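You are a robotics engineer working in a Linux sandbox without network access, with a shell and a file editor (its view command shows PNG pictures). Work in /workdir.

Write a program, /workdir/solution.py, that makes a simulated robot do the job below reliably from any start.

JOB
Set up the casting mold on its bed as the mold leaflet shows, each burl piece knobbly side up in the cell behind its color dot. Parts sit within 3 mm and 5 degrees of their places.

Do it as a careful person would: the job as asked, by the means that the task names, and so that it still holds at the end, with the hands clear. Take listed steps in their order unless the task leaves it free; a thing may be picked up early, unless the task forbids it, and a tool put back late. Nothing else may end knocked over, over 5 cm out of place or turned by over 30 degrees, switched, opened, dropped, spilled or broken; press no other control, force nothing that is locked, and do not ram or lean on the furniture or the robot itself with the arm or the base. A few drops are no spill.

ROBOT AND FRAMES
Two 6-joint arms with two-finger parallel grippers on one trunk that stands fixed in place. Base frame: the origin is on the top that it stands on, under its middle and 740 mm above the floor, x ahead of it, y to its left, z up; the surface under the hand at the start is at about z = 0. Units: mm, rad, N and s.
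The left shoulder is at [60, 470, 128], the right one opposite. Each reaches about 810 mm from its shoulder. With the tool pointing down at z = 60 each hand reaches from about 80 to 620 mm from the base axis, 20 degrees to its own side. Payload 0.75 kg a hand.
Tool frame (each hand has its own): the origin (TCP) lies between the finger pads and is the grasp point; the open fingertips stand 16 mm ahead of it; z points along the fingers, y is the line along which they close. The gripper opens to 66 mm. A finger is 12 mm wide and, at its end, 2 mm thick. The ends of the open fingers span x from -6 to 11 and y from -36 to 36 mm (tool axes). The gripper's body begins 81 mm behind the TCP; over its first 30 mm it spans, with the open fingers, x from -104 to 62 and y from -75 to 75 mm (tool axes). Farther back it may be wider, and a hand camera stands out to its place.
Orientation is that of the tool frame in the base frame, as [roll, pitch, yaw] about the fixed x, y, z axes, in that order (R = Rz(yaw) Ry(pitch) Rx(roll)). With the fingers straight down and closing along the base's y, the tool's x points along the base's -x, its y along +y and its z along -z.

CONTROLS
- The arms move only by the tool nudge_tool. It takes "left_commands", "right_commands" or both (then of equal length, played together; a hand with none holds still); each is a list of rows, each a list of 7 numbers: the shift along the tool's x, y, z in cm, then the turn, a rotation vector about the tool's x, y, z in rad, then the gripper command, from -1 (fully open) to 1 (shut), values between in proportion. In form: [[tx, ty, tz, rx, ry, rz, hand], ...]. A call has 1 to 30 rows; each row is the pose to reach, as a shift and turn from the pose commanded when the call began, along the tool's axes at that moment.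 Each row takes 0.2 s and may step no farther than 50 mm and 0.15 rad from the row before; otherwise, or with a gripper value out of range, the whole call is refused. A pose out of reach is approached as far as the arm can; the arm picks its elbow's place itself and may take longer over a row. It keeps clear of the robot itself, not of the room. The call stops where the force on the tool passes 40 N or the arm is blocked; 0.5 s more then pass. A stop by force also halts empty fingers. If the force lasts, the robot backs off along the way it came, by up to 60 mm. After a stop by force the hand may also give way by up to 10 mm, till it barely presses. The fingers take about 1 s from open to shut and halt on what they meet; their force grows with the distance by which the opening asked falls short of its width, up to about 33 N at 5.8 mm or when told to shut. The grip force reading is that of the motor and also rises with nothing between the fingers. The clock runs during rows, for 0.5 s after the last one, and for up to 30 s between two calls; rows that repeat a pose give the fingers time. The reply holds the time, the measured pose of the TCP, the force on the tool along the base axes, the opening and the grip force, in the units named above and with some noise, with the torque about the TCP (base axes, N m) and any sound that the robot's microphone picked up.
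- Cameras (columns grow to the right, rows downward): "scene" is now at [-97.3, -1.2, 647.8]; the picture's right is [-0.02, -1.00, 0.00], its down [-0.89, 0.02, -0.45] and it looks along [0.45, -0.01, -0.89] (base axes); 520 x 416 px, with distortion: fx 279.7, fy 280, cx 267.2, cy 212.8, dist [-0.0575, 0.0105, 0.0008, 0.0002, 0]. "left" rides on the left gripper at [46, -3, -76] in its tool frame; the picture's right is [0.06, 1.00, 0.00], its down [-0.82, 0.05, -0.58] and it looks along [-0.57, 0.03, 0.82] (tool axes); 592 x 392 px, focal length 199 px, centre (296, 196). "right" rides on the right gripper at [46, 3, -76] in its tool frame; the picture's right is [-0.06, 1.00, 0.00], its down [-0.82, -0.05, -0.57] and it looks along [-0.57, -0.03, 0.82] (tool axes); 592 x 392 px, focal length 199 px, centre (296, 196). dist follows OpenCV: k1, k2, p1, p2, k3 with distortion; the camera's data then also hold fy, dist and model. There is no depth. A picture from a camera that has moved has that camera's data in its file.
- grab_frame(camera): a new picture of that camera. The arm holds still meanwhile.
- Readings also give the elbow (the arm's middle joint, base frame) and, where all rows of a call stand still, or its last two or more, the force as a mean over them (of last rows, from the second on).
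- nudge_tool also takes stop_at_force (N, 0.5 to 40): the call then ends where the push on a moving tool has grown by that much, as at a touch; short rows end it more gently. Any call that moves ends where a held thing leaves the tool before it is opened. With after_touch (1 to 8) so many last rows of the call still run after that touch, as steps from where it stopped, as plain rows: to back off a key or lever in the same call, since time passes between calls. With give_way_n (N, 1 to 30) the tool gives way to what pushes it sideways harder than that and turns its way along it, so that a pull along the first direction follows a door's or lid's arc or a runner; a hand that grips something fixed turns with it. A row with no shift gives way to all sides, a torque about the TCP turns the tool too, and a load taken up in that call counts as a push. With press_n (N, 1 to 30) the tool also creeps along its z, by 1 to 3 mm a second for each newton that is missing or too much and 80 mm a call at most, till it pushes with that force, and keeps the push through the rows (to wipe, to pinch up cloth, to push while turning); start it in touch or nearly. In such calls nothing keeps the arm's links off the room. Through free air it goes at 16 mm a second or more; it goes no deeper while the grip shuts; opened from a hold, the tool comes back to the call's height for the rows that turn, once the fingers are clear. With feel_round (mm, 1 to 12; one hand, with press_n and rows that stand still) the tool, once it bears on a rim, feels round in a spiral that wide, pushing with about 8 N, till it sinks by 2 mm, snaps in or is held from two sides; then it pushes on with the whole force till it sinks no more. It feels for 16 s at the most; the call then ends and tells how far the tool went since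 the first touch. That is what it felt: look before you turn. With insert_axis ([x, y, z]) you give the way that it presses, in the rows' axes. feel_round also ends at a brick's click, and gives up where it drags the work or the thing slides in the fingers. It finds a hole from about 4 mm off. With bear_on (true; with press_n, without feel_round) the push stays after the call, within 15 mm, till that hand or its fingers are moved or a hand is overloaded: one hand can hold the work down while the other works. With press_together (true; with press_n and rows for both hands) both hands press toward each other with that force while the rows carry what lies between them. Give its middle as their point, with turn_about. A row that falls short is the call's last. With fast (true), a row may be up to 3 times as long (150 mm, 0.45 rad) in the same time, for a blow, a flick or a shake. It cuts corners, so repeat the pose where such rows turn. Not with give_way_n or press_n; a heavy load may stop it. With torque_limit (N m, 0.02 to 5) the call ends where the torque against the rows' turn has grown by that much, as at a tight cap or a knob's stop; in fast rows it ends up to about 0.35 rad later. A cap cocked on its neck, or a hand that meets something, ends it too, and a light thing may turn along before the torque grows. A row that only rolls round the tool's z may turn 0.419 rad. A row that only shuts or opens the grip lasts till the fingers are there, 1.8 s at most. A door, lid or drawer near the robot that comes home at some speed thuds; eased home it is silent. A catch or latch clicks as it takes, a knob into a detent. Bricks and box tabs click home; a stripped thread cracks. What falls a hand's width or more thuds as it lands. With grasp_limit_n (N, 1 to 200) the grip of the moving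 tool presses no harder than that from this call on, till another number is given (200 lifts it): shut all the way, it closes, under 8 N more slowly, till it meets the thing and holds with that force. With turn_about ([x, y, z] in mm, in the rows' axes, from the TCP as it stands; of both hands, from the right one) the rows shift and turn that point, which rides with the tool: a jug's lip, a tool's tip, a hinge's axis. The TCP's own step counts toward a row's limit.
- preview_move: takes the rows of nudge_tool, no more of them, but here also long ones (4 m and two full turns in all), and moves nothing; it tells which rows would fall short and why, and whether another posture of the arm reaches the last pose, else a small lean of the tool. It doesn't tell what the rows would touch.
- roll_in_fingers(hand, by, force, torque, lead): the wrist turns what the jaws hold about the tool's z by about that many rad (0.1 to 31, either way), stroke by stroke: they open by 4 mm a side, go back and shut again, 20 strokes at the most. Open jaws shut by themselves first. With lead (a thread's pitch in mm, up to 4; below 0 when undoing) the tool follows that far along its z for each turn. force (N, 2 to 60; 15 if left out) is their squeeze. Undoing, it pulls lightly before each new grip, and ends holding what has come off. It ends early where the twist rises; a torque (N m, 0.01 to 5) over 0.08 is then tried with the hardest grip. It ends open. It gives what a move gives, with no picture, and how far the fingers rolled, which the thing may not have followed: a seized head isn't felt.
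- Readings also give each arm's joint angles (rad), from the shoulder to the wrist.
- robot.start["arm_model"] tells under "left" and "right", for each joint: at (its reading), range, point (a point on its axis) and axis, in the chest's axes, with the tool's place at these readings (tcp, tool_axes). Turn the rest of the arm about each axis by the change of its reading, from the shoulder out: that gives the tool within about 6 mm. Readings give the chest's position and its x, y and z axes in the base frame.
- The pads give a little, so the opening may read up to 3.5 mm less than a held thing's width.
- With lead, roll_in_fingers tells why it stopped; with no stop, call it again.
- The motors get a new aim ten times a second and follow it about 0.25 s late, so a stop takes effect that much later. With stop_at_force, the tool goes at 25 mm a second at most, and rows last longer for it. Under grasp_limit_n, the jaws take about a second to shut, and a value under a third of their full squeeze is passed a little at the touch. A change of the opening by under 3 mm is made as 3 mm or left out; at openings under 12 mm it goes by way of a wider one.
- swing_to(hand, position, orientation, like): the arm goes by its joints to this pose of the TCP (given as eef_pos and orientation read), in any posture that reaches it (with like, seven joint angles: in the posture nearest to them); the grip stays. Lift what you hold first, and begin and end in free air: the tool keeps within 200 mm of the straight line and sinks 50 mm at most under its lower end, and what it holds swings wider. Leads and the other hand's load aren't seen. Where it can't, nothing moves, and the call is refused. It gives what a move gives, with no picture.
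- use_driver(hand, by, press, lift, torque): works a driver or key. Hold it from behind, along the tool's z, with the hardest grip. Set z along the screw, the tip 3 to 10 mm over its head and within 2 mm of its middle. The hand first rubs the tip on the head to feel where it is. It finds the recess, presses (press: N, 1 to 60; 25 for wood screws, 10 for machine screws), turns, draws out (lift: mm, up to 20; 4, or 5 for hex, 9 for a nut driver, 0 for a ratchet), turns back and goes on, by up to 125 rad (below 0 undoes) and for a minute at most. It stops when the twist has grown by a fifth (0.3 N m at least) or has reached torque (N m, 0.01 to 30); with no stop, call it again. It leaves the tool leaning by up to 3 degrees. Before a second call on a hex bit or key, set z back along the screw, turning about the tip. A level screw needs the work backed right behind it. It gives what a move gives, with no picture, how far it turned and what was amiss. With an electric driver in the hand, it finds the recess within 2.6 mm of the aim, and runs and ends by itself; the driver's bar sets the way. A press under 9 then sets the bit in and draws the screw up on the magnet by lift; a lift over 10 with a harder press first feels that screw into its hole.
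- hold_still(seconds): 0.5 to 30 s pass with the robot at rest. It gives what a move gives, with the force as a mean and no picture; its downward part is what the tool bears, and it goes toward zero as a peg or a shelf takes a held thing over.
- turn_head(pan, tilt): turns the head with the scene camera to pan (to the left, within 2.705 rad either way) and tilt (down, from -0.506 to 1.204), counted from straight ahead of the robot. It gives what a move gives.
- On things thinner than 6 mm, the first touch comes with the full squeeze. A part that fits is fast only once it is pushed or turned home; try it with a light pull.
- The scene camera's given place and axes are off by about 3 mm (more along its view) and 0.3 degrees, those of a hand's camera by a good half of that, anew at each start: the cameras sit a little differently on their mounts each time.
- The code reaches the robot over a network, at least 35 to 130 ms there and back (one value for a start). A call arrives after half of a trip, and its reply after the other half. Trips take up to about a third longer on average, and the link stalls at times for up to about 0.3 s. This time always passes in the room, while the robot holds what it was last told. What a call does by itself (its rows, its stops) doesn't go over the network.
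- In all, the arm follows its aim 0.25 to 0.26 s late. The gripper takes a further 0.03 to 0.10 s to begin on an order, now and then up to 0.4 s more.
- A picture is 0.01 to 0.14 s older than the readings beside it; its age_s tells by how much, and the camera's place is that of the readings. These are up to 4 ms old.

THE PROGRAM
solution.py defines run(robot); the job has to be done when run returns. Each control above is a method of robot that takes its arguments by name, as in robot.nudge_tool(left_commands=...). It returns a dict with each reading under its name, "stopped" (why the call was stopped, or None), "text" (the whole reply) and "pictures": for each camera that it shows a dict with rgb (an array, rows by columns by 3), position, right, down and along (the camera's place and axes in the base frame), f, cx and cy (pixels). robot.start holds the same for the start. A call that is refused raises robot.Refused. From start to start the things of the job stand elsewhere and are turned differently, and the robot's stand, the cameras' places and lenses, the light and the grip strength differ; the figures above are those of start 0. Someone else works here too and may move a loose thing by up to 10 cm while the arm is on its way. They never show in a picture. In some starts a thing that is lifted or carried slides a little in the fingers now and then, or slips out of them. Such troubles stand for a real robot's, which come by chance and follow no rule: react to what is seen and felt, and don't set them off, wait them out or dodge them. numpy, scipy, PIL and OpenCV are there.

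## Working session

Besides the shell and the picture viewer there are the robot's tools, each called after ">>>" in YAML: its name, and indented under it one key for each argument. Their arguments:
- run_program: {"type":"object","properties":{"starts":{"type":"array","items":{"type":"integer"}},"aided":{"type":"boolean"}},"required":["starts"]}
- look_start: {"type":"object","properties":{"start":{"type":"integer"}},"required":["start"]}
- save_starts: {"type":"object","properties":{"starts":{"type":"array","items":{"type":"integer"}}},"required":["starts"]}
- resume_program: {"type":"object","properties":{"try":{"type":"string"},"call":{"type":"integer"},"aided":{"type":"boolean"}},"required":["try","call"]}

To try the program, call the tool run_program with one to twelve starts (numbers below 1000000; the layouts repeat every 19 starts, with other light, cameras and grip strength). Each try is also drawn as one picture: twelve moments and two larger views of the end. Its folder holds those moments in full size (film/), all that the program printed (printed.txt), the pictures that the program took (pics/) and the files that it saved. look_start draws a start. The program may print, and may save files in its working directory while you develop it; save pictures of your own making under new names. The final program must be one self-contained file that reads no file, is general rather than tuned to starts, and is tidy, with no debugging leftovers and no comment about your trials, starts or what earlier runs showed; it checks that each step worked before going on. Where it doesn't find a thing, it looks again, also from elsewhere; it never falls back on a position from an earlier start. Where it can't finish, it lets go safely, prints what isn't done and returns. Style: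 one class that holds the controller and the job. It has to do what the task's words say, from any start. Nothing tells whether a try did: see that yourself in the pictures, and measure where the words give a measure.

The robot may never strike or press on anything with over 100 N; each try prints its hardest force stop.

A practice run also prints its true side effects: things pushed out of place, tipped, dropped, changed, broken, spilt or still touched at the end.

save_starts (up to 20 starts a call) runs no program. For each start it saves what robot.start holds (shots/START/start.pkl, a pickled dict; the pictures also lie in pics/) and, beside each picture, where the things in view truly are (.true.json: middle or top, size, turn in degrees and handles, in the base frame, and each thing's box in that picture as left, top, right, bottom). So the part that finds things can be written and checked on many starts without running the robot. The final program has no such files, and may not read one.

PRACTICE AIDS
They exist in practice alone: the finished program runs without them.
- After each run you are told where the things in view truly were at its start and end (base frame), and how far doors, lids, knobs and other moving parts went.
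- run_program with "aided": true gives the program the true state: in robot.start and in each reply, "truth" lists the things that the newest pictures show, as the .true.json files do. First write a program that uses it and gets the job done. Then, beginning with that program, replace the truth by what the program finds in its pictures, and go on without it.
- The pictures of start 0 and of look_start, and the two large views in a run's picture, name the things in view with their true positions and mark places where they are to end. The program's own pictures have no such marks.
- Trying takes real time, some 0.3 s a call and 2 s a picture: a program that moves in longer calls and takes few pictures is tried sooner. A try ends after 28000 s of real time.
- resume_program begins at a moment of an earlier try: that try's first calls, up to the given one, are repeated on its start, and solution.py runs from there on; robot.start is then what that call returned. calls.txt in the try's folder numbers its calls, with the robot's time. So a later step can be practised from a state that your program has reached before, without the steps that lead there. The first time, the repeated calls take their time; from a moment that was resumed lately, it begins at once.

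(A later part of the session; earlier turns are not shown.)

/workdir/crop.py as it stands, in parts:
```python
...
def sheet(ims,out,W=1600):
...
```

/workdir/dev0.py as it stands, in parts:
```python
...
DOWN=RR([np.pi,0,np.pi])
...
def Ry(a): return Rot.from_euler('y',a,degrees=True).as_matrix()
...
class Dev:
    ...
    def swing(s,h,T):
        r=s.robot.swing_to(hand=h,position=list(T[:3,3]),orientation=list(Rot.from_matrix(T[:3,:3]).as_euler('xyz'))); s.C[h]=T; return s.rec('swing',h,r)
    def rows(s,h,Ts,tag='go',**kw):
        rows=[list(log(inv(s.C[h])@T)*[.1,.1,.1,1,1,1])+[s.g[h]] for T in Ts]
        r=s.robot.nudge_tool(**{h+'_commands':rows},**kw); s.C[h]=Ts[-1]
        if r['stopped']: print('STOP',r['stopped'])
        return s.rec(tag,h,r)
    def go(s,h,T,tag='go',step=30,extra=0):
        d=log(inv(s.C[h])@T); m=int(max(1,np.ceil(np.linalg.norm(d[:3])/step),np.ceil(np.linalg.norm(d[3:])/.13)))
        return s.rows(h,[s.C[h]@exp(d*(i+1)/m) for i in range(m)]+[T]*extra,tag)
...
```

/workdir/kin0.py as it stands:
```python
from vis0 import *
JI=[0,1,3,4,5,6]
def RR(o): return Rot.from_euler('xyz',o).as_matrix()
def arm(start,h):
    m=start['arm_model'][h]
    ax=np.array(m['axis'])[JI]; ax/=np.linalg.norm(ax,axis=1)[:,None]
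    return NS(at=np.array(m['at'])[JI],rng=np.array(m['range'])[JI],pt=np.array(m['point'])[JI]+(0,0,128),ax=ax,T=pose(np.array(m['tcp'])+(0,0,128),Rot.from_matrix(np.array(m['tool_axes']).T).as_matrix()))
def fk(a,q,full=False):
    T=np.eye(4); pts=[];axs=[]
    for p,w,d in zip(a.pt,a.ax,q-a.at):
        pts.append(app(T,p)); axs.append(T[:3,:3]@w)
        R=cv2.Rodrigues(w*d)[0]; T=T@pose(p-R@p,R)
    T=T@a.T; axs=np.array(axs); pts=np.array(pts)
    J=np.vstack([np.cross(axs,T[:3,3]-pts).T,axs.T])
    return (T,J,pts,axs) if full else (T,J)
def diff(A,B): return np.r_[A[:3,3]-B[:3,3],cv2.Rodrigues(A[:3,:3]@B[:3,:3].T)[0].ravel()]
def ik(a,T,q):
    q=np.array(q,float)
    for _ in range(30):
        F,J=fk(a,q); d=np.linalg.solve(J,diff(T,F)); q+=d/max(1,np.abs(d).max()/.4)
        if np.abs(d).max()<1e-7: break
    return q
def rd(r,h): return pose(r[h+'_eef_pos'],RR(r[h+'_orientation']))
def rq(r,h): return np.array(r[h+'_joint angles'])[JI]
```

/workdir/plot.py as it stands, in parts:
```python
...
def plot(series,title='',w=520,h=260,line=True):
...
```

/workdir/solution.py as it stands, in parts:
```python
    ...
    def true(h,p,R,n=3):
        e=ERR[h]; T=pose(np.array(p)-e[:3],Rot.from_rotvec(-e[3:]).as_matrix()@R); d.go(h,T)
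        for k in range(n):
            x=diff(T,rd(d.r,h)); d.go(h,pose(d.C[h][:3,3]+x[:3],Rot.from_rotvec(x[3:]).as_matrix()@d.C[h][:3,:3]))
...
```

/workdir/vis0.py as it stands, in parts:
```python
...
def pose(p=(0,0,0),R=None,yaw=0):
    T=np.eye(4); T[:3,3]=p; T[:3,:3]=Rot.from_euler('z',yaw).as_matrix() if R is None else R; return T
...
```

View /workdir/start0/pics/000_scene.png

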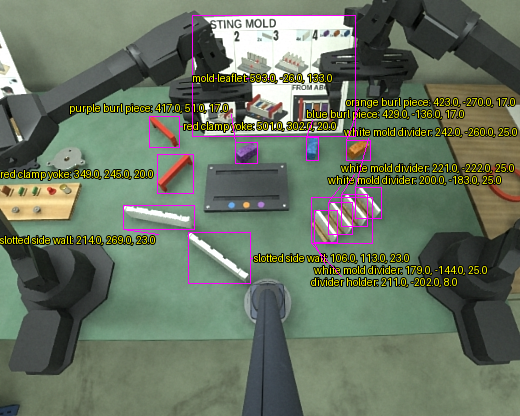

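```bash
cd /workdir; cat t5.py; cat crop.py; cat mont.py; cat plot.py; cat solution.py; ls runs runs/007_start0 tmp | head -120
```

```text
from ba import *
from dev0 import *
import json,sys
rad=np.radians
GEO['bed'][1].update(L=110,W=72.5,H=13,F=7.6,a=-38.5,b=43.5,gw=6.5,gl=85.5,dy=-59.5,dz=.3)
GEO['wall'][1].update(N=40,n0=65.4,n1=80.6,sw=4.5,sd=4,H=45); GEO['yoke'][1].update(U=22,H=39); GEO['div'][1].update(H=39)
S={k:shape(*f(p)) for k,(f,p) in GEO.items()}
def truth(s):
    out=[]
    for t in json.load(open(f'shots/{s}/pics/000_scene.true.json'))['things']:
        k={'slotted side wall':'wall','red clamp yoke':'yoke','white mold divider':'div'}.get(t['name'])
        if k: out.append(NS(kind=k,shape=S[k],T=pose(t['centre'][:2]+[t['foot_top_z'][0]],yaw=rad(t['yaw']))))
    return out
def rough_bed(v):
    im=v.im; m=((im[...,0]>120)&(im[...,1]>im[...,0]*.55)&(im[...,1]<im[...,0]*.85)&(im[...,2]<im[...,0]*.55)).astype(np.uint8)
    n,l,st,c=cv2.connectedComponentsWithStats(m); d=rays(v,c[1:]); P=v.T[:3,3]+d*((13-v.T[2,3])/d[:,2:])
    ok=(np.abs(P[:,1])<130)&(st[1:,4]>8)&(P[:,0]<330)&(P[:,0]>170)&(st[1:,4]<60)
    return P[ok][0]+(59.5,0,-13)
if __name__=='__main__':
  for s in (0,7,4):
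    st,L=pickle.load(open(f'runs/005_start{s}/log.pkl','rb'))
    v=view([e for e in L if e['tag']=='scene'][0]['r']['pictures']['scene']); v.name='scene'
    bed=NS(kind='bed',shape=S['bed'],T=pose(rough_bed(v),yaw=rad(-90))); bodies=[bed]+truth(s)
    if s==7: bodies.pop(1)
    ba([v,v],bodies,GEO,{},5,Rs=[6,4,3,2,2]); print(bed.T[:3,3],log(bed.T)[5]*57.3)
    V=[v]
    for h in ('left','right'):
        last=None
        for i,e in enumerate(L):
            if e['tag']!='pic' or e['h']!=h: continue
            v=view(e['r']['pictures'][h]); v.name=h; fingers(v,h); v.e=e; v.prev=L[i-1]; v.e={k:x for k,x in e.items() if k!='r'}
            best=None
            for tr in range(1 if last is not None else 14):
                x=last if last is not None else np.random.randn(6)*[3,3,3,.04,.04,.04]
                v.T=pose(v.T0[:3,3]+x[:3],Rot.from_rotvec(x[3:]).as_matrix()@v.T0[:3,:3])
                r=fitcam(v,bodies,bodies,Rs=(14,10,8,5,3,2,2) if last is None else (8,5,3,2,2))
                if best is None or r[0]>best[0][0]: best=(r,v.T.copy())
            v.T=best[1]; last=diff(v.T,v.T0); V.append(v)
            print(s,h,best[0][0],best[0][1],last*[1,1,1,57.3,57.3,57.3]) if best[0][0]<.7*best[0][1] else 0
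    pickle.dump((V,bodies),open(f'tmp/v{s}.pkl','wb'))
import sys,cv2,numpy as np
def crop(f,x0,y0,x1,y1,s,gamma=1.0,grid=True):
    im=cv2.imread(f)[y0:y1,x0:x1]
    im=cv2.resize(im,None,fx=s,fy=s,interpolation=cv2.INTER_CUBIC)
    im=(255*(im/255.)**gamma).astype(np.uint8)
    if grid:
        st=10 if s>=5 else 20
        for x in range((x0//st+1)*st,x1,st):
            u=int((x-x0+.5)*s); cv2.line(im,(u,0),(u,6),(0,255,255),1); cv2.putText(im,str(x),(u-12,18),0,.35,(0,255,255),1)
        for y in range((y0//st+1)*st,y1,st):
            v=int((y-y0+.5)*s); cv2.line(im,(0,v),(6,v),(0,255,255),1); cv2.putText(im,str(y),(8,v+4),0,.35,(0,255,255),1)
    return im
def sheet(ims,out,W=1600):
    rows=[];cur=[];w=0
    for i in ims:
        if w+i.shape[1]>W and cur: rows.append(cur);cur=[];w=0
        cur.append(i);w+=i.shape[1]+4
    rows.append(cur)
    H=sum(max(i.shape[0] for i in r)+4 for r in rows); W=max(sum(i.shape[1]+4 for i in r) for r in rows)
    o=np.zeros((H,W,3),np.uint8);y=0
    for r in rows:
        x=0
        for i in r: o[y:y+i.shape[0],x:x+i.shape[1]]=i; x+=i.shape[1]+4
        y+=max(i.shape[0] for i in r)+4
    cv2.imwrite(out,o)
import sys
from PIL import Image, ImageDraw
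def mont(files,out,cols=3,scale=1):
    ims=[Image.open(f).convert('RGB') for f in files]
    w=max(i.width for i in ims); h=max(i.height for i in ims)
    w=int(w*scale);h=int(h*scale)
    W=Image.new('RGB',(w*cols,h*((len(ims)+cols-1)//cols)))
    for k,i in enumerate(ims):
        i=i.resize((int(i.width*scale),int(i.height*scale)),Image.LANCZOS)
        ImageDraw.Draw(i).text((3,3),files[k].split('/')[-1],fill=(255,255,0))
        W.paste(i,(w*(k%cols),h*(k//cols)))
    W.save(out)
if __name__=='__main__':
    mont(sys.argv[4:],sys.argv[1],int(sys.argv[2]),float(sys.argv[3]))
import numpy as np,cv2
CL=[(200,0,0),(0,0,220),(0,150,0),(0,140,220),(160,0,160),(120,120,0),(0,0,0)]
def plot(series,title='',w=520,h=260,line=True):
    im=np.full((h,w,3),255,np.uint8)
    X=np.concatenate([np.asarray(s[0],float) for s in series]);Y=np.concatenate([np.asarray(s[1],float) for s in series])
    x0,x1,y0,y1=X.min(),X.max()+1e-9,Y.min(),Y.max()+1e-9
    f=lambda x,y:np.c_[45+(np.asarray(x)-x0)/(x1-x0)*(w-55),h-20-(np.asarray(y)-y0)/(y1-y0)*(h-40)].round().astype(np.int32)
    for y in np.linspace(y0,y1,5):
        p=f([x0,x1],[y,y]); cv2.line(im,tuple(p[0]),tuple(p[1]),(225,225,225)); cv2.putText(im,'%.3g'%y,(0,p[0,1]+4),0,.38,(0,0,0))
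    for x in np.linspace(x0,x1,5):
        p=f([x,x],[y0,y1]); cv2.line(im,tuple(p[0]),tuple(p[1]),(225,225,225)); cv2.putText(im,'%.3g'%x,(p[0,0]-14,h-5),0,.38,(0,0,0))
    for s,c in zip(series,CL*5):
        p=f(*s)
        if line: cv2.polylines(im,[p],False,c,1,cv2.LINE_AA)
        for q in p: cv2.circle(im,tuple(q),2 if not line else 1,c,-1)
    cv2.putText(im,title,(50,13),0,.45,(0,0,0)); return im
import sys; sys.path.insert(0,'/workdir')
from dev0 import *
def run(robot):
    d=Dev(robot)
    park={'left':pose((250,330,250),DOWN),'right':pose((250,-330,250),DOWN)}
    for h in park: d.swing(h,park[h])
    ERR={'left':np.r_[-1.5,-7,-3,np.radians([-1.4,-2,1.8])],'right':np.r_[-1.5,2,-2,np.radians([.55,-2.1,3.5])]}
    def true(h,p,R,n=3):
        e=ERR[h]; T=pose(np.array(p)-e[:3],Rot.from_rotvec(-e[3:]).as_matrix()@R); d.go(h,T)
        for k in range(n):
            x=diff(T,rd(d.r,h)); d.go(h,pose(d.C[h][:3,3]+x[:3],Rot.from_rotvec(x[3:]).as_matrix()@d.C[h][:3,:3]))
    def grip(h,g):
        d.g[h]=g; r=d.rows(h,[d.C[h]]*2); print(g,r[h+'_finger_gap'],r[h+'_gripper_force'],r['time'])
    def show(h,p,yaw,z,g=-1):
        R=Rz(yaw)@DOWN
        true(h,p+(130,),R,0); grip(h,g); true(h,p+(z+45,),R,1); d.pic(h,'above'); true(h,p+(z,),R); d.pic(h,'around'); grip(h,1); d.pic(h,'shut')
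        true(h,p+(z+60,),R,1); d.pic(h,'held'); print(d.r['text'] if z==44 else '', [t for t in d.log[-1]['r']['truth'] if t['centre'][2]>40])
        true(h,p+(z+15,),R,0); true(h,p+(z-1,),R,2); grip(h,g); true(h,p+(140,),R,0)
    # finger outlines
    h='left'
    true(h,(200,400,120),Rz(-60)@DOWN,0)
    for g in (1,.5,0,-.5,-1): grip(h,g); d.pic(h,'fingers')
    show('left',(214,269),-102,44); show('left',(349,245),-35,40)
    true('left',(250,130,130),Rz(-90)@DOWN,0); d.pic('left','side','scene')
    true('right',(250,-200,170),Rz(90)@Ry(-35)@DOWN,0); d.pic('right','side')
    true('left',(250,130,130),DOWN,0); d.pic('right','side')
    d.go('left',park['left'])
    true('right',(200,-183,140),Rz(29)@DOWN,0)
    show('right',(200,-183),29,43,0); show('right',(423,-270),34,36)
    true('right',(380,-300,60),Rz(34)@Ry(-20)@DOWN,1); d.pic('right','burl')
    true('right',(400,-230,60),Rz(-56)@Ry(-20)@DOWN,1); d.pic('right','burl')
    d.go('right',park['right'])
    d.save()
runs:
002_start7
003_start0
004_start0
005_start0
005_start4
005_start7
006_start0
007_start0

runs/007_start0:
calls.txt
film
film.png
log.pkl
pics
printed.txt
solution.py

tmp:
a.png
b.png
f12.png
f4.png
f60.png
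f8.png
m0.png
m1.png
m2.png
v.pkl
v0.pkl
v4.pkl
v7.pkl
w0.pkl
w4.pkl
w7.pkl
```

```bash
cd /workdir; python mont.py tmp/m0.png 3 1 $(for s in 1 2 3 5 6 8 9 10 11; do echo shots/$s/pics/000_scene.png; done); ls runs/007_start0/pics | head -80; cat ba.py
```

```text
000_left.json
000_left.png
000_right.json
000_right.png
000_scene.json
000_scene.png
006_left.json
006_left.png
008_left.json
008_left.png
010_left.json
010_left.png
013_left.json
013_left.png
015_left.json
015_left.png
021_left.json
021_left.png
026_left.json
026_left.png
029_left.json
029_left.png
032_left.json
032_left.png
045_left.json
045_left.png
051_left.json
051_left.png
053_left.json
053_left.png
056_left.json
056_left.png
066_scene.json
066_scene.png
068_right.json
068_right.png
071_right.json
071_right.png
079_right.json
079_right.png
085_right.json
085_right.png
087_right.json
087_right.png
091_right.json
091_right.png
104_right.json
104_right.png
109_right.json
109_right.png
112_right.json
112_right.png
115_right.json
115_right.png
125_right.json
125_right.png
129_right.json
129_right.png
from vis0 import *
def flat(geo):
    return np.array(geo[0],float).reshape(-1,3,2)
def dpts(kind,sh,key,GEO):
    f,p=GEO[kind]; q=dict(p); q[key]+=.01
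    g0,g1=f(p),f(q); B0,B1=flat(g0),flat(g1); out=np.zeros_like(sh.P)
    for a in range(3):
        x,i=np.unique(B0[:,a].ravel(),return_index=True)
        out[:sh.nb,a]=np.interp(sh.P[:sh.nb,a],x,(B1-B0)[:,a].ravel()[i])
    if g0[2]:
        dd=np.array([d[:4] for d in g1[2]],float)-np.array([d[:4] for d in g0[2]],float)
        k=sh.disc[:,0].astype(int); t=sh.disc[:,1]
        out[sh.nb:]=dd[k,:3]+dd[k,3:]*np.c_[np.cos(t),np.sin(t),0*t]
    return out/.01
def ba(V,bodies,GEO,free,iters=8,Rs=None,bsig=(.3,.3,.006),fitf=False):
    keys=[(k,n) for k in free for n in free[k]]
    for b in bodies:
        if not hasattr(b,'T0'): b.T0=b.T.copy()
    for it in range(iters):
        R=(Rs or [4,4,3,3,2,2,2,2,2,2,2,2])[it]
        S={k:shape(*f(p)) for k,(f,p) in GEO.items()}
        for b in bodies: b.shape=S[b.kind]
        dP={(k,n):dpts(k,S[k],n,GEO) for k,n in keys}
        nv=6*len(V); nb=3*len(bodies); N=nv+nb+len(keys)+4
        J=[];r=[]
        for iv,v in enumerate(V):
            for ib,b in enumerate(bodies):
                e=edges(v,b,bodies)
                if len(e.i)==0: continue
                off,ok,_=search(v,e,R); i=e.i[ok]; P=app(b.T,b.shape.P[i]); j=np.zeros((len(i),N))
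                j[:,6*iv:6*iv+6]=-jac(v,P,e.n[ok],v.T[:3,3]); jb=jac(v,P,e.n[ok],b.T[:3,3]); j[:,nv+3*ib:nv+3*ib+3]=jb[:,[0,1,5]]
                for ik,(k,n) in enumerate(keys):
                    if k==b.kind: j[:,nv+nb+ik]=(jb[:,:3]*(dP[k,n][i]@b.T[:3,:3].T)).sum(1)
                h=int(v.name=='right')
                if v.name!='scene':
                    j[:,-4+h]=np.sign(e.dc[ok].sum(1))
                    if fitf: j[:,-2+h]=((e.uv[ok]-v.K[:2,2])*e.n[ok]).sum(1)/v.K[0,0]
                J.append(j); r.append(off[ok])
        J=np.vstack(J); r=np.concatenate(r); x0=np.zeros(N); sg=np.full(N,3.)
        for iv,v in enumerate(V):
            x0[6*iv:6*iv+6]=np.r_[v.T[:3,3]-v.T0[:3,3],Rot.from_matrix(v.T[:3,:3]@v.T0[:3,:3].T).as_rotvec()]; sg[6*iv:6*iv+6]=(10,10,10,.07,.07,.07)
        for ib,b in enumerate(bodies):
            x0[nv+3*ib:nv+3*ib+3]=np.r_[(b.T-b.T0)[:2,3],Rot.from_matrix(b.T[:3,:3]@b.T0[:3,:3].T).as_rotvec()[2]]
            sg[nv+3*ib:nv+3*ib+3]=(10,10,.1) if b.kind=='bed' else bsig
        W=np.diag(1/sg**2); d=np.zeros(N)
        for k in range(5):
            w=1/(1+((r-J@d)/max(.3,R/(2+2*k)))**2)
            H=(J.T*w)@J+W; d=np.linalg.solve(H,(J.T*w)@r-W@x0)
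        for iv,v in enumerate(V):
            x=d[6*iv:6*iv+6]; v.T=pose(v.T[:3,3]+x[:3],Rot.from_rotvec(x[3:]).as_matrix()@v.T[:3,:3])
            if v.name!='scene': v.K[0,0]=v.K[1,1]=v.K[0,0]+d[-2+int(v.name=='right')]
        for ib,b in enumerate(bodies):
            x=d[nv+3*ib:nv+3*ib+3]; b.T=pose(b.T[:3,3]+(x[0],x[1],0),Rot.from_euler('z',x[2]).as_matrix()@b.T[:3,:3])
        for ik,(k,n) in enumerate(keys): GEO[k][1][n]+=d[nv+nb+ik]
        print(it,len(r),np.median(np.abs(r-J@d)).round(3),d[-4:],V[-1].K[0,0],V[1].K[0,0])
    sd=np.sqrt(np.diag(np.linalg.inv(H)))*.5
    for k in free: print(k,' '.join(f'{n}={GEO[k][1][n]:.2f}({sd[nv+nb+ik]:.2f})' for ik,(kk,n) in enumerate(keys) if kk==k))
```

View /workdir/tmp/m0.png

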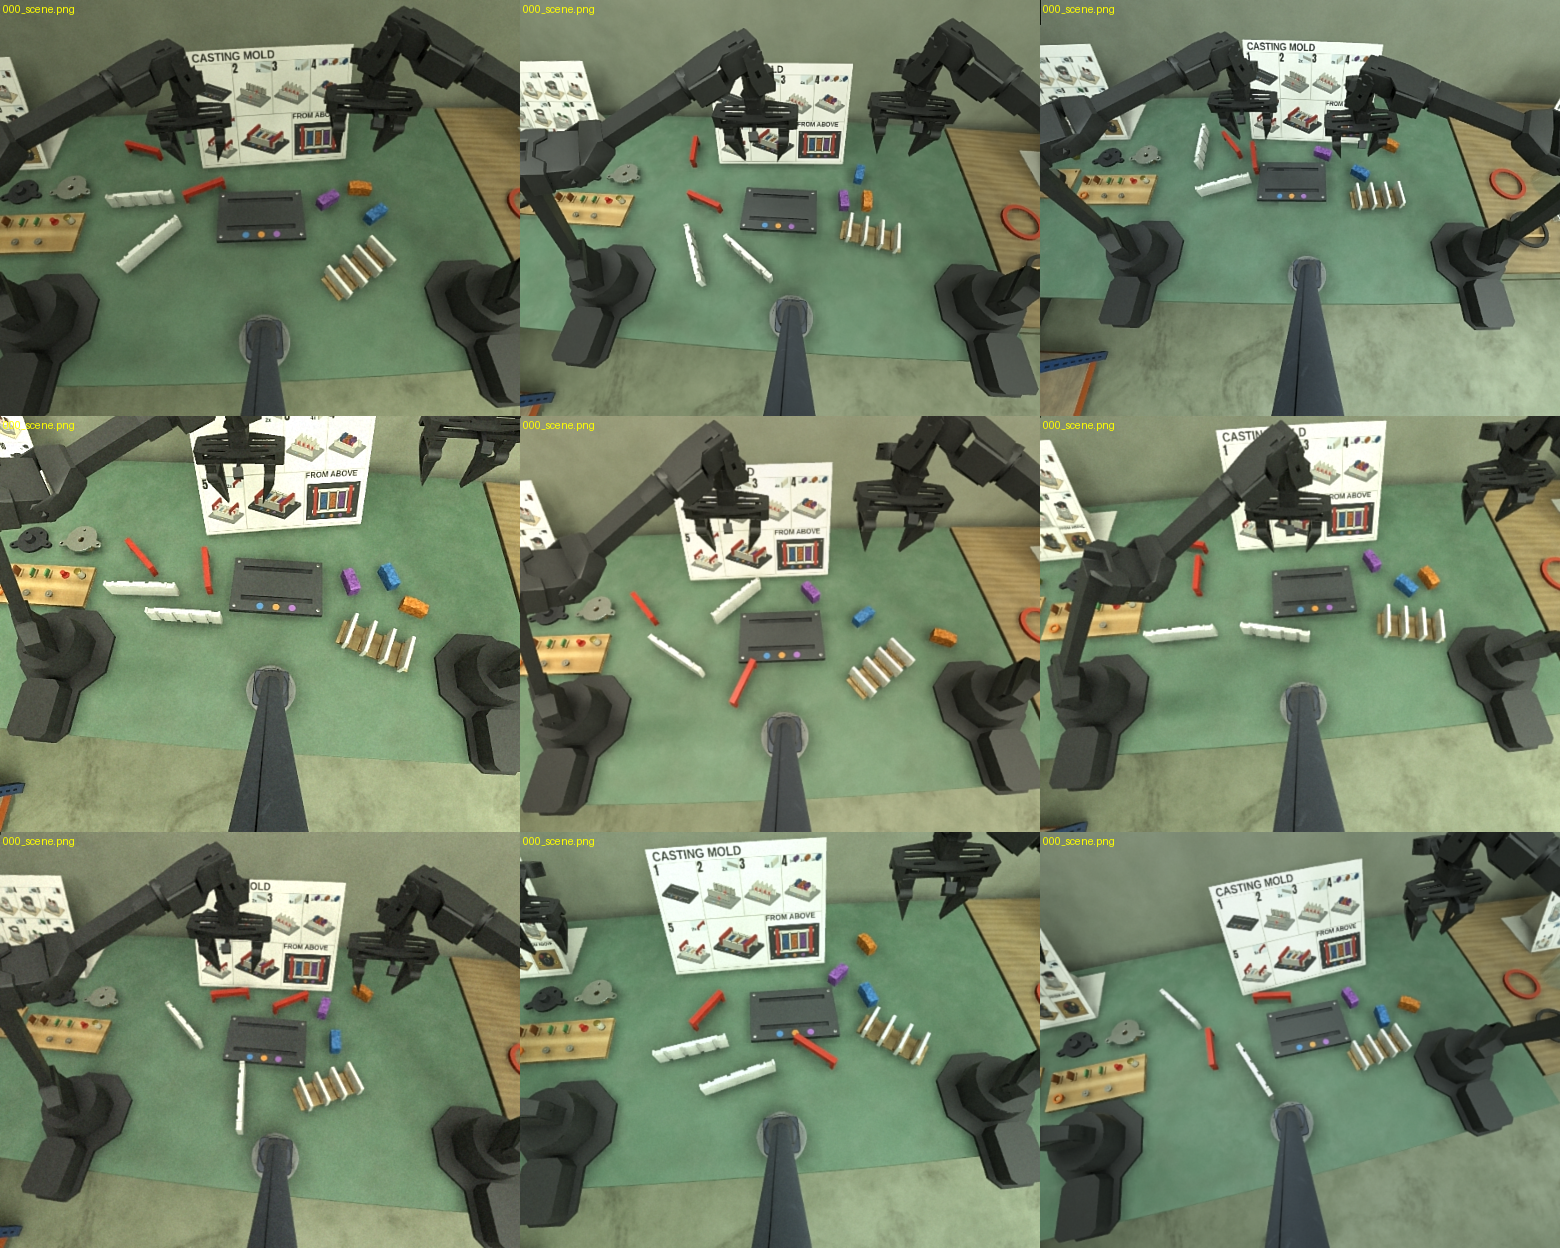

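```bash
cd /workdir; python mont.py tmp/m1.png 3 0.9 $(for s in 021_left 026_left 029_left 045_left 056_left 071_right 079_right 087_right 091_right 104_right 115_right 125_right; do echo runs/007_start0/pics/$s.png; done)
```

```text
(no output)
```

View /workdir/tmp/m1.png

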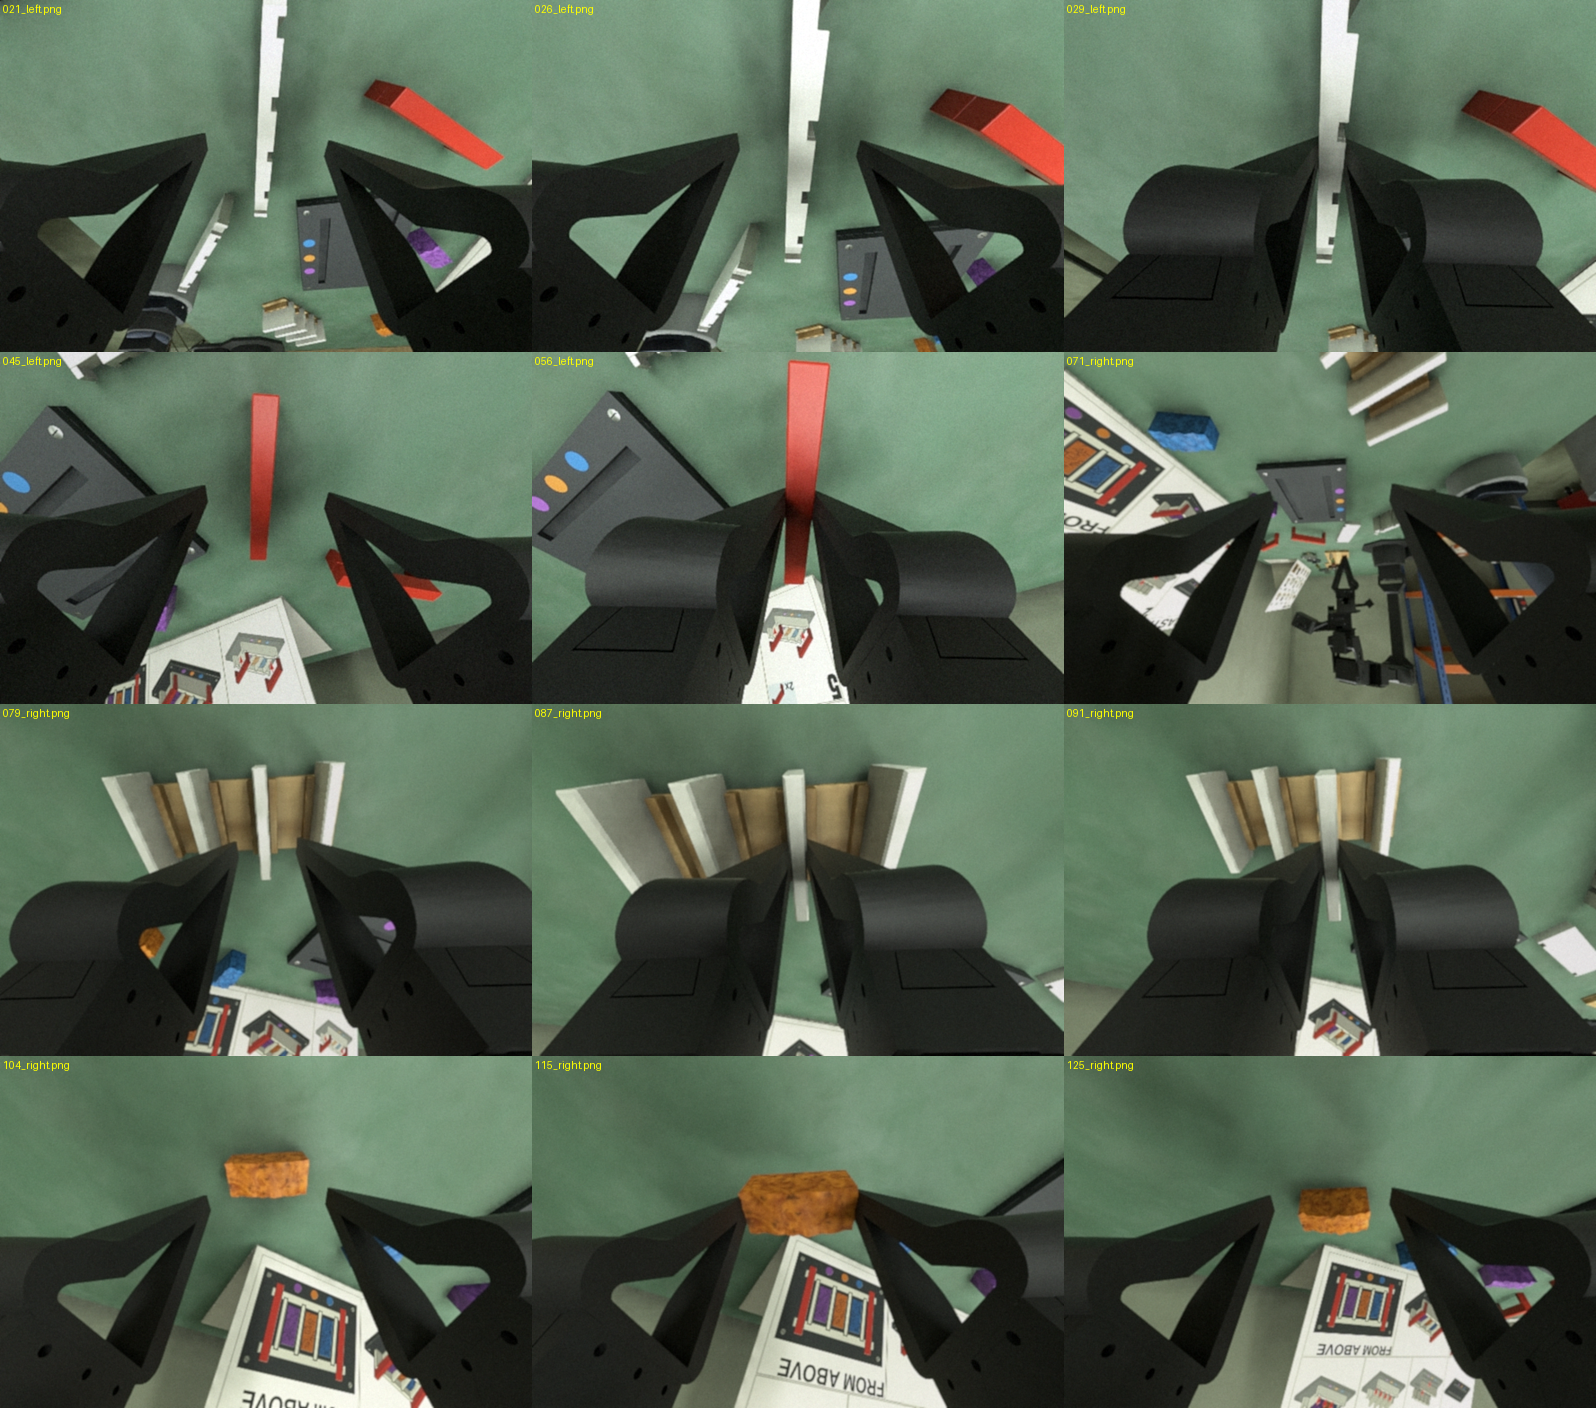

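```bash
cd /workdir; cat > t11.py <<'E'
from kin0 import *
import pickle,json
st=pickle.load(open('shots/0/start.pkl','rb'))
np.set_printoptions(precision=4)
for h in ('left','right'):
    a=arm(st,h); print(a.at,a.rng.T,a.pt,a.ax,a.T,sep='\n')
    T,J,p,x=fk(a,np.zeros(6),True); print('zero',T,p,x,sep='\n') if h=='left' else print(p,x)
print({k:v for k,v in st.items() if k not in('pictures','text','arm_model')})
print({k:v for k,v in st['pictures']['left'].items() if k!='rgb'})
for s in range(19):
    th=json.load(open(f'shots/{s}/pics/000_scene.true.json'))['things']
    print(s,set((t['name'][:6],t.get('tilt'),tuple(t['size'])) for t in th if 'burl' in t['name']),[(t['centre'][:2],t['yaw']) for t in th if 'leaflet' in t['name']],len(th))
print(th[0])
E
python t11.py
```

```text
[0.9247 0.3719 1.1193 0.0014 1.6692 0.9198]
[[-3.0543 -1.8151  0.0349 -3.0543 -1.8326 -3.0543]
 [ 3.0543  1.2217  3.1067  3.0543  2.1991  3.0543]]
[[ 60.  470.   80. ]
 [ 60.  470.  128. ]
 [159.  338.6 385.9]
 [279.1 179.4 401.8]
 [339.1  99.9 409.7]
 [337.8 101.4 305. ]]
[[ 0.      0.     -1.    ]
 [ 0.7985  0.602   0.    ]
 [ 0.7985  0.602   0.    ]
 [-0.6001  0.7959 -0.0795]
 [ 0.7985  0.602  -0.0013]
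 [ 0.0125 -0.0143  0.9998]]
[[ -0.9999   0.0043  -0.0117 336.7   ]
 [  0.0041   0.9999   0.0143 102.7   ]
 [  0.0117   0.0143  -0.9998 210.    ]
 [  0.       0.       0.       1.    ]]
zero
[[  1.       0.0008  -0.0007 119.5234]
 [ -0.0008   1.       0.0001 470.0108]
 [  0.0007  -0.0001   1.     927.7567]
 [  0.       0.       0.       1.    ]]
[[ 60.     470.      80.    ]
 [ 60.     470.     128.    ]
 [119.5472 469.9418 428.0558]
 [119.552  470.0033 628.1095]
 [119.5954 470.0543 728.0227]
 [119.6022 470.0662 832.7415]]
[[ 0.      0.     -1.    ]
 [ 0.0001  1.      0.    ]
 [ 0.0001  1.     -0.    ]
 [ 0.     -0.     -1.    ]
 [ 0.      1.     -0.0001]
 [-0.0001 -0.     -1.    ]]
[0.8748 0.1222 1.2516 0.0007 1.7818 0.8681]
[[-3.0543 -1.8151  0.0349 -3.0543 -1.8326 -3.0543]
 [ 3.0543  1.2217  3.1067  3.0543  2.1991  3.0543]]
[[  60.  -470.    80. ]
 [  60.  -470.   128. ]
 [ 121.3 -396.6  418.5]
 [ 247.1 -246.1  457.7]
 [ 310.  -170.8  477.3]
 [ 309.  -171.9  372.5]]
[[ 0.      0.      1.    ]
 [-0.7674  0.6412  0.    ]
 [-0.7674  0.6412  0.    ]
 [ 0.6288  0.7525  0.1957]
 [-0.7674  0.6411  0.0007]
 [-0.0095 -0.0102 -0.9999]]
[[  -0.9999   -0.006    -0.0087  308.2   ]
 [  -0.0059    0.9999   -0.0102 -172.9   ]
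 [   0.0087   -0.0102   -0.9999  277.5   ]
 [   0.        0.        0.        1.    ]]
[[  60.     -470.       80.    ]
 [  60.     -470.      128.    ]
 [ 119.5159 -469.978   427.9889]
 [ 119.4759 -470.0163  628.0203]
 [ 119.4635 -470.0034  728.0735]
 [ 119.4849 -470.0211  832.8841]] [[ 0.      0.      1.    ]
 [ 0.      1.      0.    ]
 [ 0.      1.     -0.    ]
 [ 0.0001 -0.      1.    ]
 [ 0.      1.      0.0001]
 [-0.     -0.      1.    ]]
{'stopped': None, 'time': 0.0, 'left_eef_pos': [336.7, 102.9, 210.0], 'left_orientation': [3.128, -0.012, 3.138], 'left_wrist_force': [0.4, 1.4, -0.5], 'left_moment': [-0.04, -0.02, -0.01], 'left_finger_gap': 66.0, 'left_gripper_force': 0.1, 'left_joint angles': [0.925, 0.372, 0.0, 1.119, 0.002, 1.669, 0.92], 'left_elbow': [158.9, 339.1, 386.0], 'right_eef_pos': [308.2, -172.7, 277.3], 'right_orientation': [-3.131, -0.009, -3.134], 'right_wrist_force': [0.5, 0.5, 0.1], 'right_moment': [0.02, 0.0, 0.03], 'right_finger_gap': 66.0, 'right_gripper_force': 0.0, 'right_joint angles': [0.874, 0.122, 0.0, 1.251, 0.0, 1.782, 0.867], 'right_elbow': [121.8, -396.9, 418.9], 'chest position': [-0.2, -0.0, 128.0], 'chest axes': [[1.0, 0.0004, 0.0], [-0.0004, 1.0, 0.0], [0.0, 0.0, 1.0]], 'head pan, tilt': [-0.019, 1.105]}
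{'position': array([291.8,  98.7, 286.8]), 'right': array([-0.0568,  0.9982,  0.015 ]), 'down': array([0.8233, 0.0383, 0.5663]), 'along': array([ 0.5647,  0.0445, -0.8241]), 'f': 198.7, 'cx': 296.0, 'cy': 196.0, 'age_s': 0.12}
0 {('blue b', 0, (25.0, 58.0, 33.0)), ('purple', 0, (25.0, 58.0, 33.0)), ('orange', 0, (25.0, 58.0, 33.0))} [([593.0, -26.0], -90.0)] 13
1 {('blue b', 0, (25.0, 58.0, 33.0)), ('purple', 0, (25.0, 58.0, 33.0)), ('orange', 0, (25.0, 58.0, 33.0))} [([583.0, -40.0], -87.0)] 14
2 {('blue b', 0, (25.0, 58.0, 33.0)), ('purple', 0, (25.0, 58.0, 33.0)), ('orange', 0, (25.0, 58.0, 33.0))} [([589.0, 65.0], -87.0)] 13
3 {('blue b', 0, (25.0, 58.0, 33.0)), ('purple', 0, (25.0, 58.0, 33.0)), ('orange', 0, (25.0, 58.0, 33.0))} [([580.0, -9.0], -93.0)] 14
4 {('blue b', 0, (25.0, 58.0, 33.0)), ('purple', 0, (25.0, 58.0, 33.0)), ('orange', 0, (25.0, 58.0, 33.0))} [([523.0, 65.0], -90.0)] 13
5 {('blue b', 0, (25.0, 58.0, 33.0)), ('purple', 0, (25.0, 58.0, 33.0)), ('orange', 0, (25.0, 58.0, 33.0))} [([532.0, 5.0], -81.0)] 13
6 {('blue b', 0, (25.0, 58.0, 33.0)), ('purple', 0, (25.0, 58.0, 33.0)), ('orange', 0, (25.0, 58.0, 33.0))} [([561.0, 62.0], -89.0)] 13
7 {('blue b', 0, (25.0, 58.0, 33.0)), ('purple', 0, (25.0, 58.0, 33.0)), ('orange', 0, (25.0, 58.0, 33.0))} [] 16
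8 {('blue b', 0, (25.0, 58.0, 33.0)), ('purple', 0, (25.0, 58.0, 33.0)), ('orange', 0, (25.0, 58.0, 33.0))} [([571.0, -50.0], -89.0)] 13
9 {('blue b', 0, (25.0, 58.0, 33.0)), ('purple', 0, (25.0, 58.0, 33.0)), ('orange', 0, (25.0, 58.0, 33.0))} [([599.0, 79.0], -88.0)] 13
10 {('blue b', 0, (25.0, 58.0, 33.0)), ('purple', 0, (25.0, 58.0, 33.0)), ('orange', 0, (25.0, 58.0, 33.0))} [] 16
11 {('blue b', 0, (25.0, 58.0, 33.0)), ('purple', 0, (25.0, 58.0, 33.0)), ('orange', 0, (25.0, 58.0, 33.0))} [] 16
12 {('blue b', 0, (25.0, 58.0, 33.0)), ('purple', 0, (25.0, 58.0, 33.0)), ('orange', 0, (25.0, 58.0, 33.0))} [([576.0, -67.0], -79.0)] 13
13 {('blue b', 0, (25.0, 58.0, 33.0)), ('purple', 0, (25.0, 58.0, 33.0)), ('orange', 0, (25.0, 58.0, 33.0))} [([555.0, 48.0], -89.0)] 13
14 {('blue b', 0, (25.0, 58.0, 33.0)), ('purple', 0, (25.0, 58.0, 33.0)), ('orange', 0, (25.0, 58.0, 33.0))} [([508.0, -133.0], -80.0)] 13
15 {('blue b', 0, (25.0, 58.0, 33.0)), ('purple', 0, (25.0, 58.0, 33.0)), ('orange', 0, (25.0, 58.0, 33.0))} [([584.0, -59.0], -84.0)] 13
16 {('blue b', 0, (25.0, 58.0, 33.0)), ('purple', 0, (25.0, 58.0, 33.0)), ('orange', 0, (25.0, 58.0, 33.0))} [([580.0, 24.0], -93.0)] 13
17 {('blue b', 0, (25.0, 58.0, 33.0)), ('purple', 0, (25.0, 58.0, 33.0)), ('orange', 0, (25.0, 58.0, 33.0))} [([600.0, -93.0], -89.0)] 14
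18 {('blue b', 0, (25.0, 58.0, 33.0)), ('purple', 0, (25.0, 58.0, 33.0)), ('orange', 0, (25.0, 58.0, 33.0))} [([510.0, -1.0], -89.0)] 13
{'name': 'slotted side wall', 'centre': [62.0, 205.0, 23.0], 'size': [170.0, 12.0, 46.0], 'yaw': 105.0, 'tilt': 0, 'foot_top_z': [0.0, 46.0], 'box': [154, 250, 229, 271]}
```

```bash
cd /workdir; cat > solution.py <<'E'
import sys; sys.path.insert(0,'/workdir')
from dev0 import *
def run(robot):
    d=Dev(robot); h='right'; A=d.A[h]; rng=np.random.default_rng(0)
    d.swing('left',pose((250,330,250),DOWN))
    T=pose((300,-20,130),Ry(-10)@DOWN); d.go(h,T); q0=ik(A,T,rq(d.r,h)); out=[]
    band=np.array([5,28,16,8,8,8])*1e-3
    for mode,(back,nrows) in enumerate([(4,1),(10,1),(10,4),(25,2)]):
        for k in range(22):
            q=q0+rng.uniform(-3,3,6)*1e-3
            b=q-band-back*1e-3
            Ts=[fk(A,b)[0]]*3+[fk(A,b+(q-b)*(i+1)/nrows)[0] for i in range(nrows)]
            r=d.rows(h,Ts); a=ik(A,rd(r,h),q); r2=d.rows(h,[Ts[-1]]); a2=ik(A,rd(r2,h),q)
            out.append((mode,q-q0,a-q0,a2-q0,rq(r2,h)-q0))
    pickle.dump(out,open('ilc.pkl','wb'))
E
```

```text
(no output)
```

>>> run_program:
  starts: [0]

```text
start 0: the program crashed; ended at 165 s after 135 calls; force stops 0; side effects: none; picture: runs/008_start0/film.png
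truly, at the start (base frame, mm): slotted side wall middle [106.0, 113.0, 23.0], turned -127.0 degrees; red clamp yoke middle [501.0, 302.0, 20.0], turned 134.0 degrees; slotted side wall middle [214.0, 269.0, 23.0], turned -102.0 degrees; red clamp yoke middle [349.0, 245.0, 20.0], turned -125.0 degrees; white mold divider middle [179.0, -144.0, 25.0], turned -61.0 degrees; white mold divider middle [200.0, -183.0, 25.0], turned -61.0 degrees; white mold divider middle [221.0, -222.0, 25.0], turned -61.0 degrees; white mold divider middle [242.0, -260.0, 25.0], turned -61.0 degrees; blue burl piece middle [429.0, -136.0, 17.0], turned -101.0 degrees; orange burl piece middle [423.0, -270.0, 17.0], turned -146.0 degrees; purple burl piece middle [417.0, 51.0, 17.0], turned -141.0 degrees; divider holder middle [211.0, -202.0, 8.0], turned -61.0 degrees; mold leaflet middle [593.0, -26.0, 133.0], turned -90.0 degrees
truly, at the end (base frame, mm): slotted side wall middle [106.0, 113.0, 23.0], turned -127.0 degrees; red clamp yoke middle [501.0, 302.0, 20.0], turned 134.0 degrees; slotted side wall middle [214.0, 269.0, 23.0], turned -102.0 degrees; red clamp yoke middle [349.0, 245.0, 20.0], turned -125.0 degrees; white mold divider middle [179.0, -144.0, 25.0], turned -61.0 degrees; white mold divider middle [200.0, -183.0, 25.0], turned -61.0 degrees; white mold divider middle [221.0, -222.0, 25.0], turned -61.0 degrees; white mold divider middle [242.0, -260.0, 25.0], turned -61.0 degrees; blue burl piece middle [429.0, -136.0, 17.0], turned -101.0 degrees; orange burl piece middle [423.0, -270.0, 17.0], turned -146.0 degrees; purple burl piece middle [417.0, 51.0, 17.0], turned -141.0 degrees; divider holder middle [211.0, -202.0, 8.0], turned -61.0 degrees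; mold leaflet middle [593.0, -26.0, 133.0], turned -90.0 degrees; white oil strainer middle [303.0, 540.0, 21.0], turned -90.0 degrees; red exhaust valve middle [303.0, 585.0, 17.0], turned -90.0 degrees; small steel washer middle [245.0, 605.0, 21.0], turned -90.0 degrees
Traceback (most recent call last):
  File "solution.py", line 13, in run
    r=d.rows(h,Ts); a=ik(A,rd(r,h),q); r2=d.rows(h,[Ts[-1]]); a2=ik(A,rd(r2,h),q)
  File "/workdir/dev0.py", line 18, in rows
    r=s.robot.nudge_tool(**{h+'_commands':rows},**kw); s.C[h]=Ts[-1]
Refused: row 1 steps farther than a row can; nothing moved
```

```bash
cd /workdir; sed -i 's/\[(4,1),(10,1),(10,4),(25,2)\]/[(4,1),(10,2),(10,5)]/' solution.py; cat > t12.py <<'E'
import pickle,numpy as np,sys
from plot import plot
from crop import sheet
o=pickle.load(open(sys.argv[1]+'/ilc.pkl','rb')); ims=[]
for j in range(6):
    ser=[]
    for m in range(3):
        x=np.array([[e[1][j],e[2][j],e[3][j]] for e in o if e[0]==m])*1e3; ser.append((x[:,0],x[:,2]))
        print(j,m,'lag %.2f sd %.2f creep %.2f'%((x[:,0]-x[:,2]).mean(),(x[:,0]-x[:,2]).std(),(x[:,2]-x[:,1]).mean()))
    ims.append(plot(ser,'j%d'%j,line=False))
sheet(ims,'tmp/a.png')
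E
```

```text
(no output)
```

>>> run_program:
  starts: [0]

```text
start 0: the program ran to its end; ended at 174 s after 134 calls; force stops 0; side effects: none; picture: runs/009_start0/film.png
truly, at the start (base frame, mm): slotted side wall middle [106.0, 113.0, 23.0], turned -127.0 degrees; red clamp yoke middle [501.0, 302.0, 20.0], turned 134.0 degrees; slotted side wall middle [214.0, 269.0, 23.0], turned -102.0 degrees; red clamp yoke middle [349.0, 245.0, 20.0], turned -125.0 degrees; white mold divider middle [179.0, -144.0, 25.0], turned -61.0 degrees; white mold divider middle [200.0, -183.0, 25.0], turned -61.0 degrees; white mold divider middle [221.0, -222.0, 25.0], turned -61.0 degrees; white mold divider middle [242.0, -260.0, 25.0], turned -61.0 degrees; blue burl piece middle [429.0, -136.0, 17.0], turned -101.0 degrees; orange burl piece middle [423.0, -270.0, 17.0], turned -146.0 degrees; purple burl piece middle [417.0, 51.0, 17.0], turned -141.0 degrees; divider holder middle [211.0, -202.0, 8.0], turned -61.0 degrees; mold leaflet middle [593.0, -26.0, 133.0], turned -90.0 degrees
truly, at the end (base frame, mm): slotted side wall middle [106.0, 113.0, 23.0], turned -127.0 degrees; red clamp yoke middle [501.0, 302.0, 20.0], turned 134.0 degrees; slotted side wall middle [214.0, 269.0, 23.0], turned -102.0 degrees; red clamp yoke middle [349.0, 245.0, 20.0], turned -125.0 degrees; white mold divider middle [179.0, -144.0, 25.0], turned -61.0 degrees; white mold divider middle [200.0, -183.0, 25.0], turned -61.0 degrees; white mold divider middle [221.0, -222.0, 25.0], turned -61.0 degrees; white mold divider middle [242.0, -260.0, 25.0], turned -61.0 degrees; blue burl piece middle [429.0, -136.0, 17.0], turned -101.0 degrees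; orange burl piece middle [423.0, -270.0, 17.0], turned -146.0 degrees; purple burl piece middle [417.0, 51.0, 17.0], turned -141.0 degrees; divider holder middle [211.0, -202.0, 8.0], turned -61.0 degrees; mold leaflet middle [593.0, -26.0, 133.0], turned -90.0 degrees; white oil strainer middle [303.0, 540.0, 21.0], turned -90.0 degrees; red exhaust valve middle [303.0, 585.0, 17.0], turned -90.0 degrees; small steel washer middle [245.0, 605.0, 21.0], turned -90.0 degrees
```

```bash
cd /workdir; python t12.py runs/009_start0
```

```text
0 0 lag 1.29 sd 1.75 creep 0.45
0 1 lag 0.37 sd 1.00 creep -0.06
0 2 lag 1.23 sd 0.83 creep 0.14
1 0 lag 2.88 sd 2.35 creep 1.14
1 1 lag 3.66 sd 2.17 creep 1.39
1 2 lag 6.04 sd 2.44 creep 1.18
2 0 lag 11.23 sd 3.84 creep 1.17
2 1 lag 8.54 sd 4.07 creep 0.67
2 2 lag 5.47 sd 2.93 creep 0.32
3 0 lag 5.63 sd 1.82 creep 0.40
3 1 lag 5.08 sd 1.99 creep 0.95
3 2 lag 5.56 sd 1.14 creep 0.66
4 0 lag -1.53 sd 3.74 creep 1.13
4 1 lag -1.82 sd 2.73 creep 1.65
4 2 lag 1.42 sd 3.32 creep 0.82
5 0 lag 0.72 sd 2.72 creep 0.27
5 1 lag -0.34 sd 3.18 creep 0.12
5 2 lag 0.19 sd 3.00 creep 0.27
```

View /workdir/tmp/a.png

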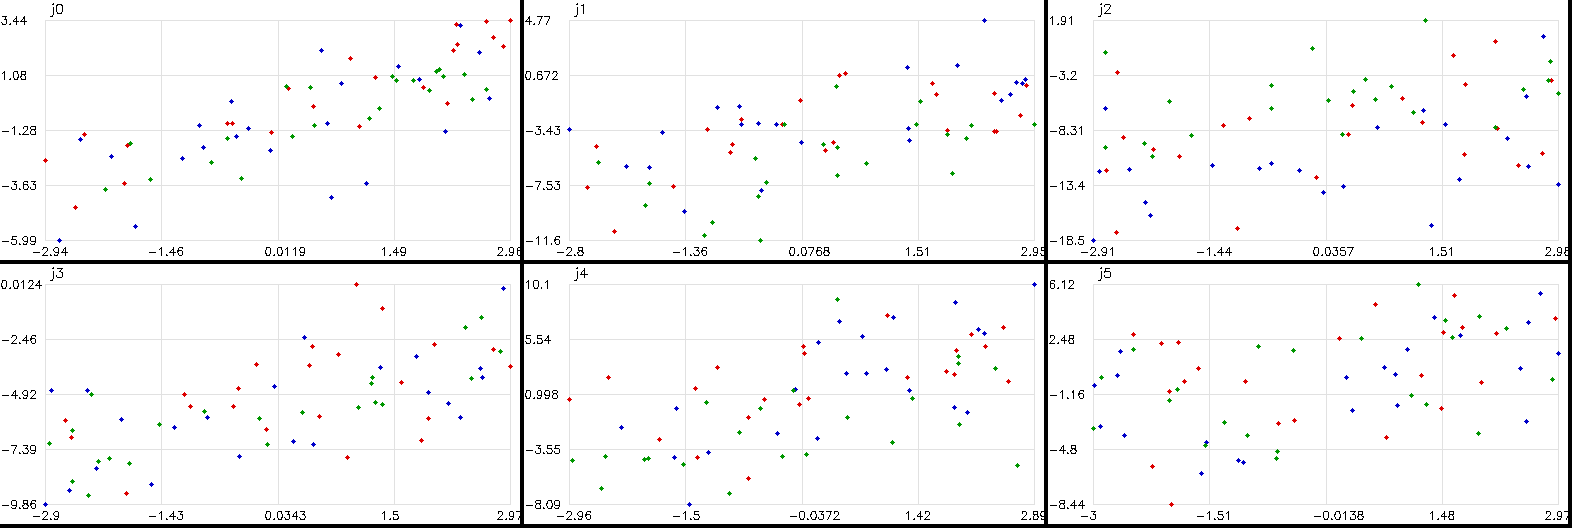

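```bash
cd /workdir; cat > t13.py <<'E'
from dev0 import *
from plot import plot
from crop import sheet
st=pickle.load(open('shots/0/start.pkl','rb')); A=arm(st,'right')
T=pose((300,-20,130),Ry(-10)@DOWN); q0=ik(A,T,rq(st,'right')); J=fk(A,q0)[1]
o=pickle.load(open('runs/009_start0/ilc.pkl','rb'))
L=np.array([e[1]-e[3] for e in o]); X=L@J.T*[1,1,1,1e3,1e3,1e3]
print(np.corrcoef(L[22:].T)); print(X[22:].std(0)); print(J)
print(np.array([e[3]-e[4] for e in o]).std(0)*1e3)
ims=[plot([(np.arange(len(L)),L[:,j]*1e3)],'lag j%d'%j) for j in range(6)]+[plot([(np.arange(len(L)),X[:,j])],'cart %d'%j) for j in range(3)]
sheet(ims,'tmp/a.png')
E
python t13.py
```

```text
[[ 1.    0.07  0.08 -0.4   0.07  0.37]
 [ 0.07  1.   -0.75 -0.06  0.84  0.26]
 [ 0.08 -0.75  1.   -0.04 -0.68  0.04]
 [-0.4  -0.06 -0.04  1.   -0.01 -0.21]
 [ 0.07  0.84 -0.68 -0.01  1.    0.21]
 [ 0.37  0.26  0.04 -0.21  0.21  1.  ]]
[0.54 0.61 0.92 3.49 2.06 2.99]
[[-450.      0.83  -96.39 -177.77  -77.27   -0.03]
 [ 240.      1.82 -211.23   77.03 -183.77   -0.1 ]
 [   0.   -509.02 -312.32  -31.3   -13.55   -0.01]
 [   0.     -0.91   -0.91    0.41   -0.91    0.17]
 [   0.      0.42    0.42    0.9     0.39    0.  ]
 [   1.      0.      0.     -0.12   -0.16   -0.98]]
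[0.6  0.8  1.25 0.82 1.21 0.97]
```

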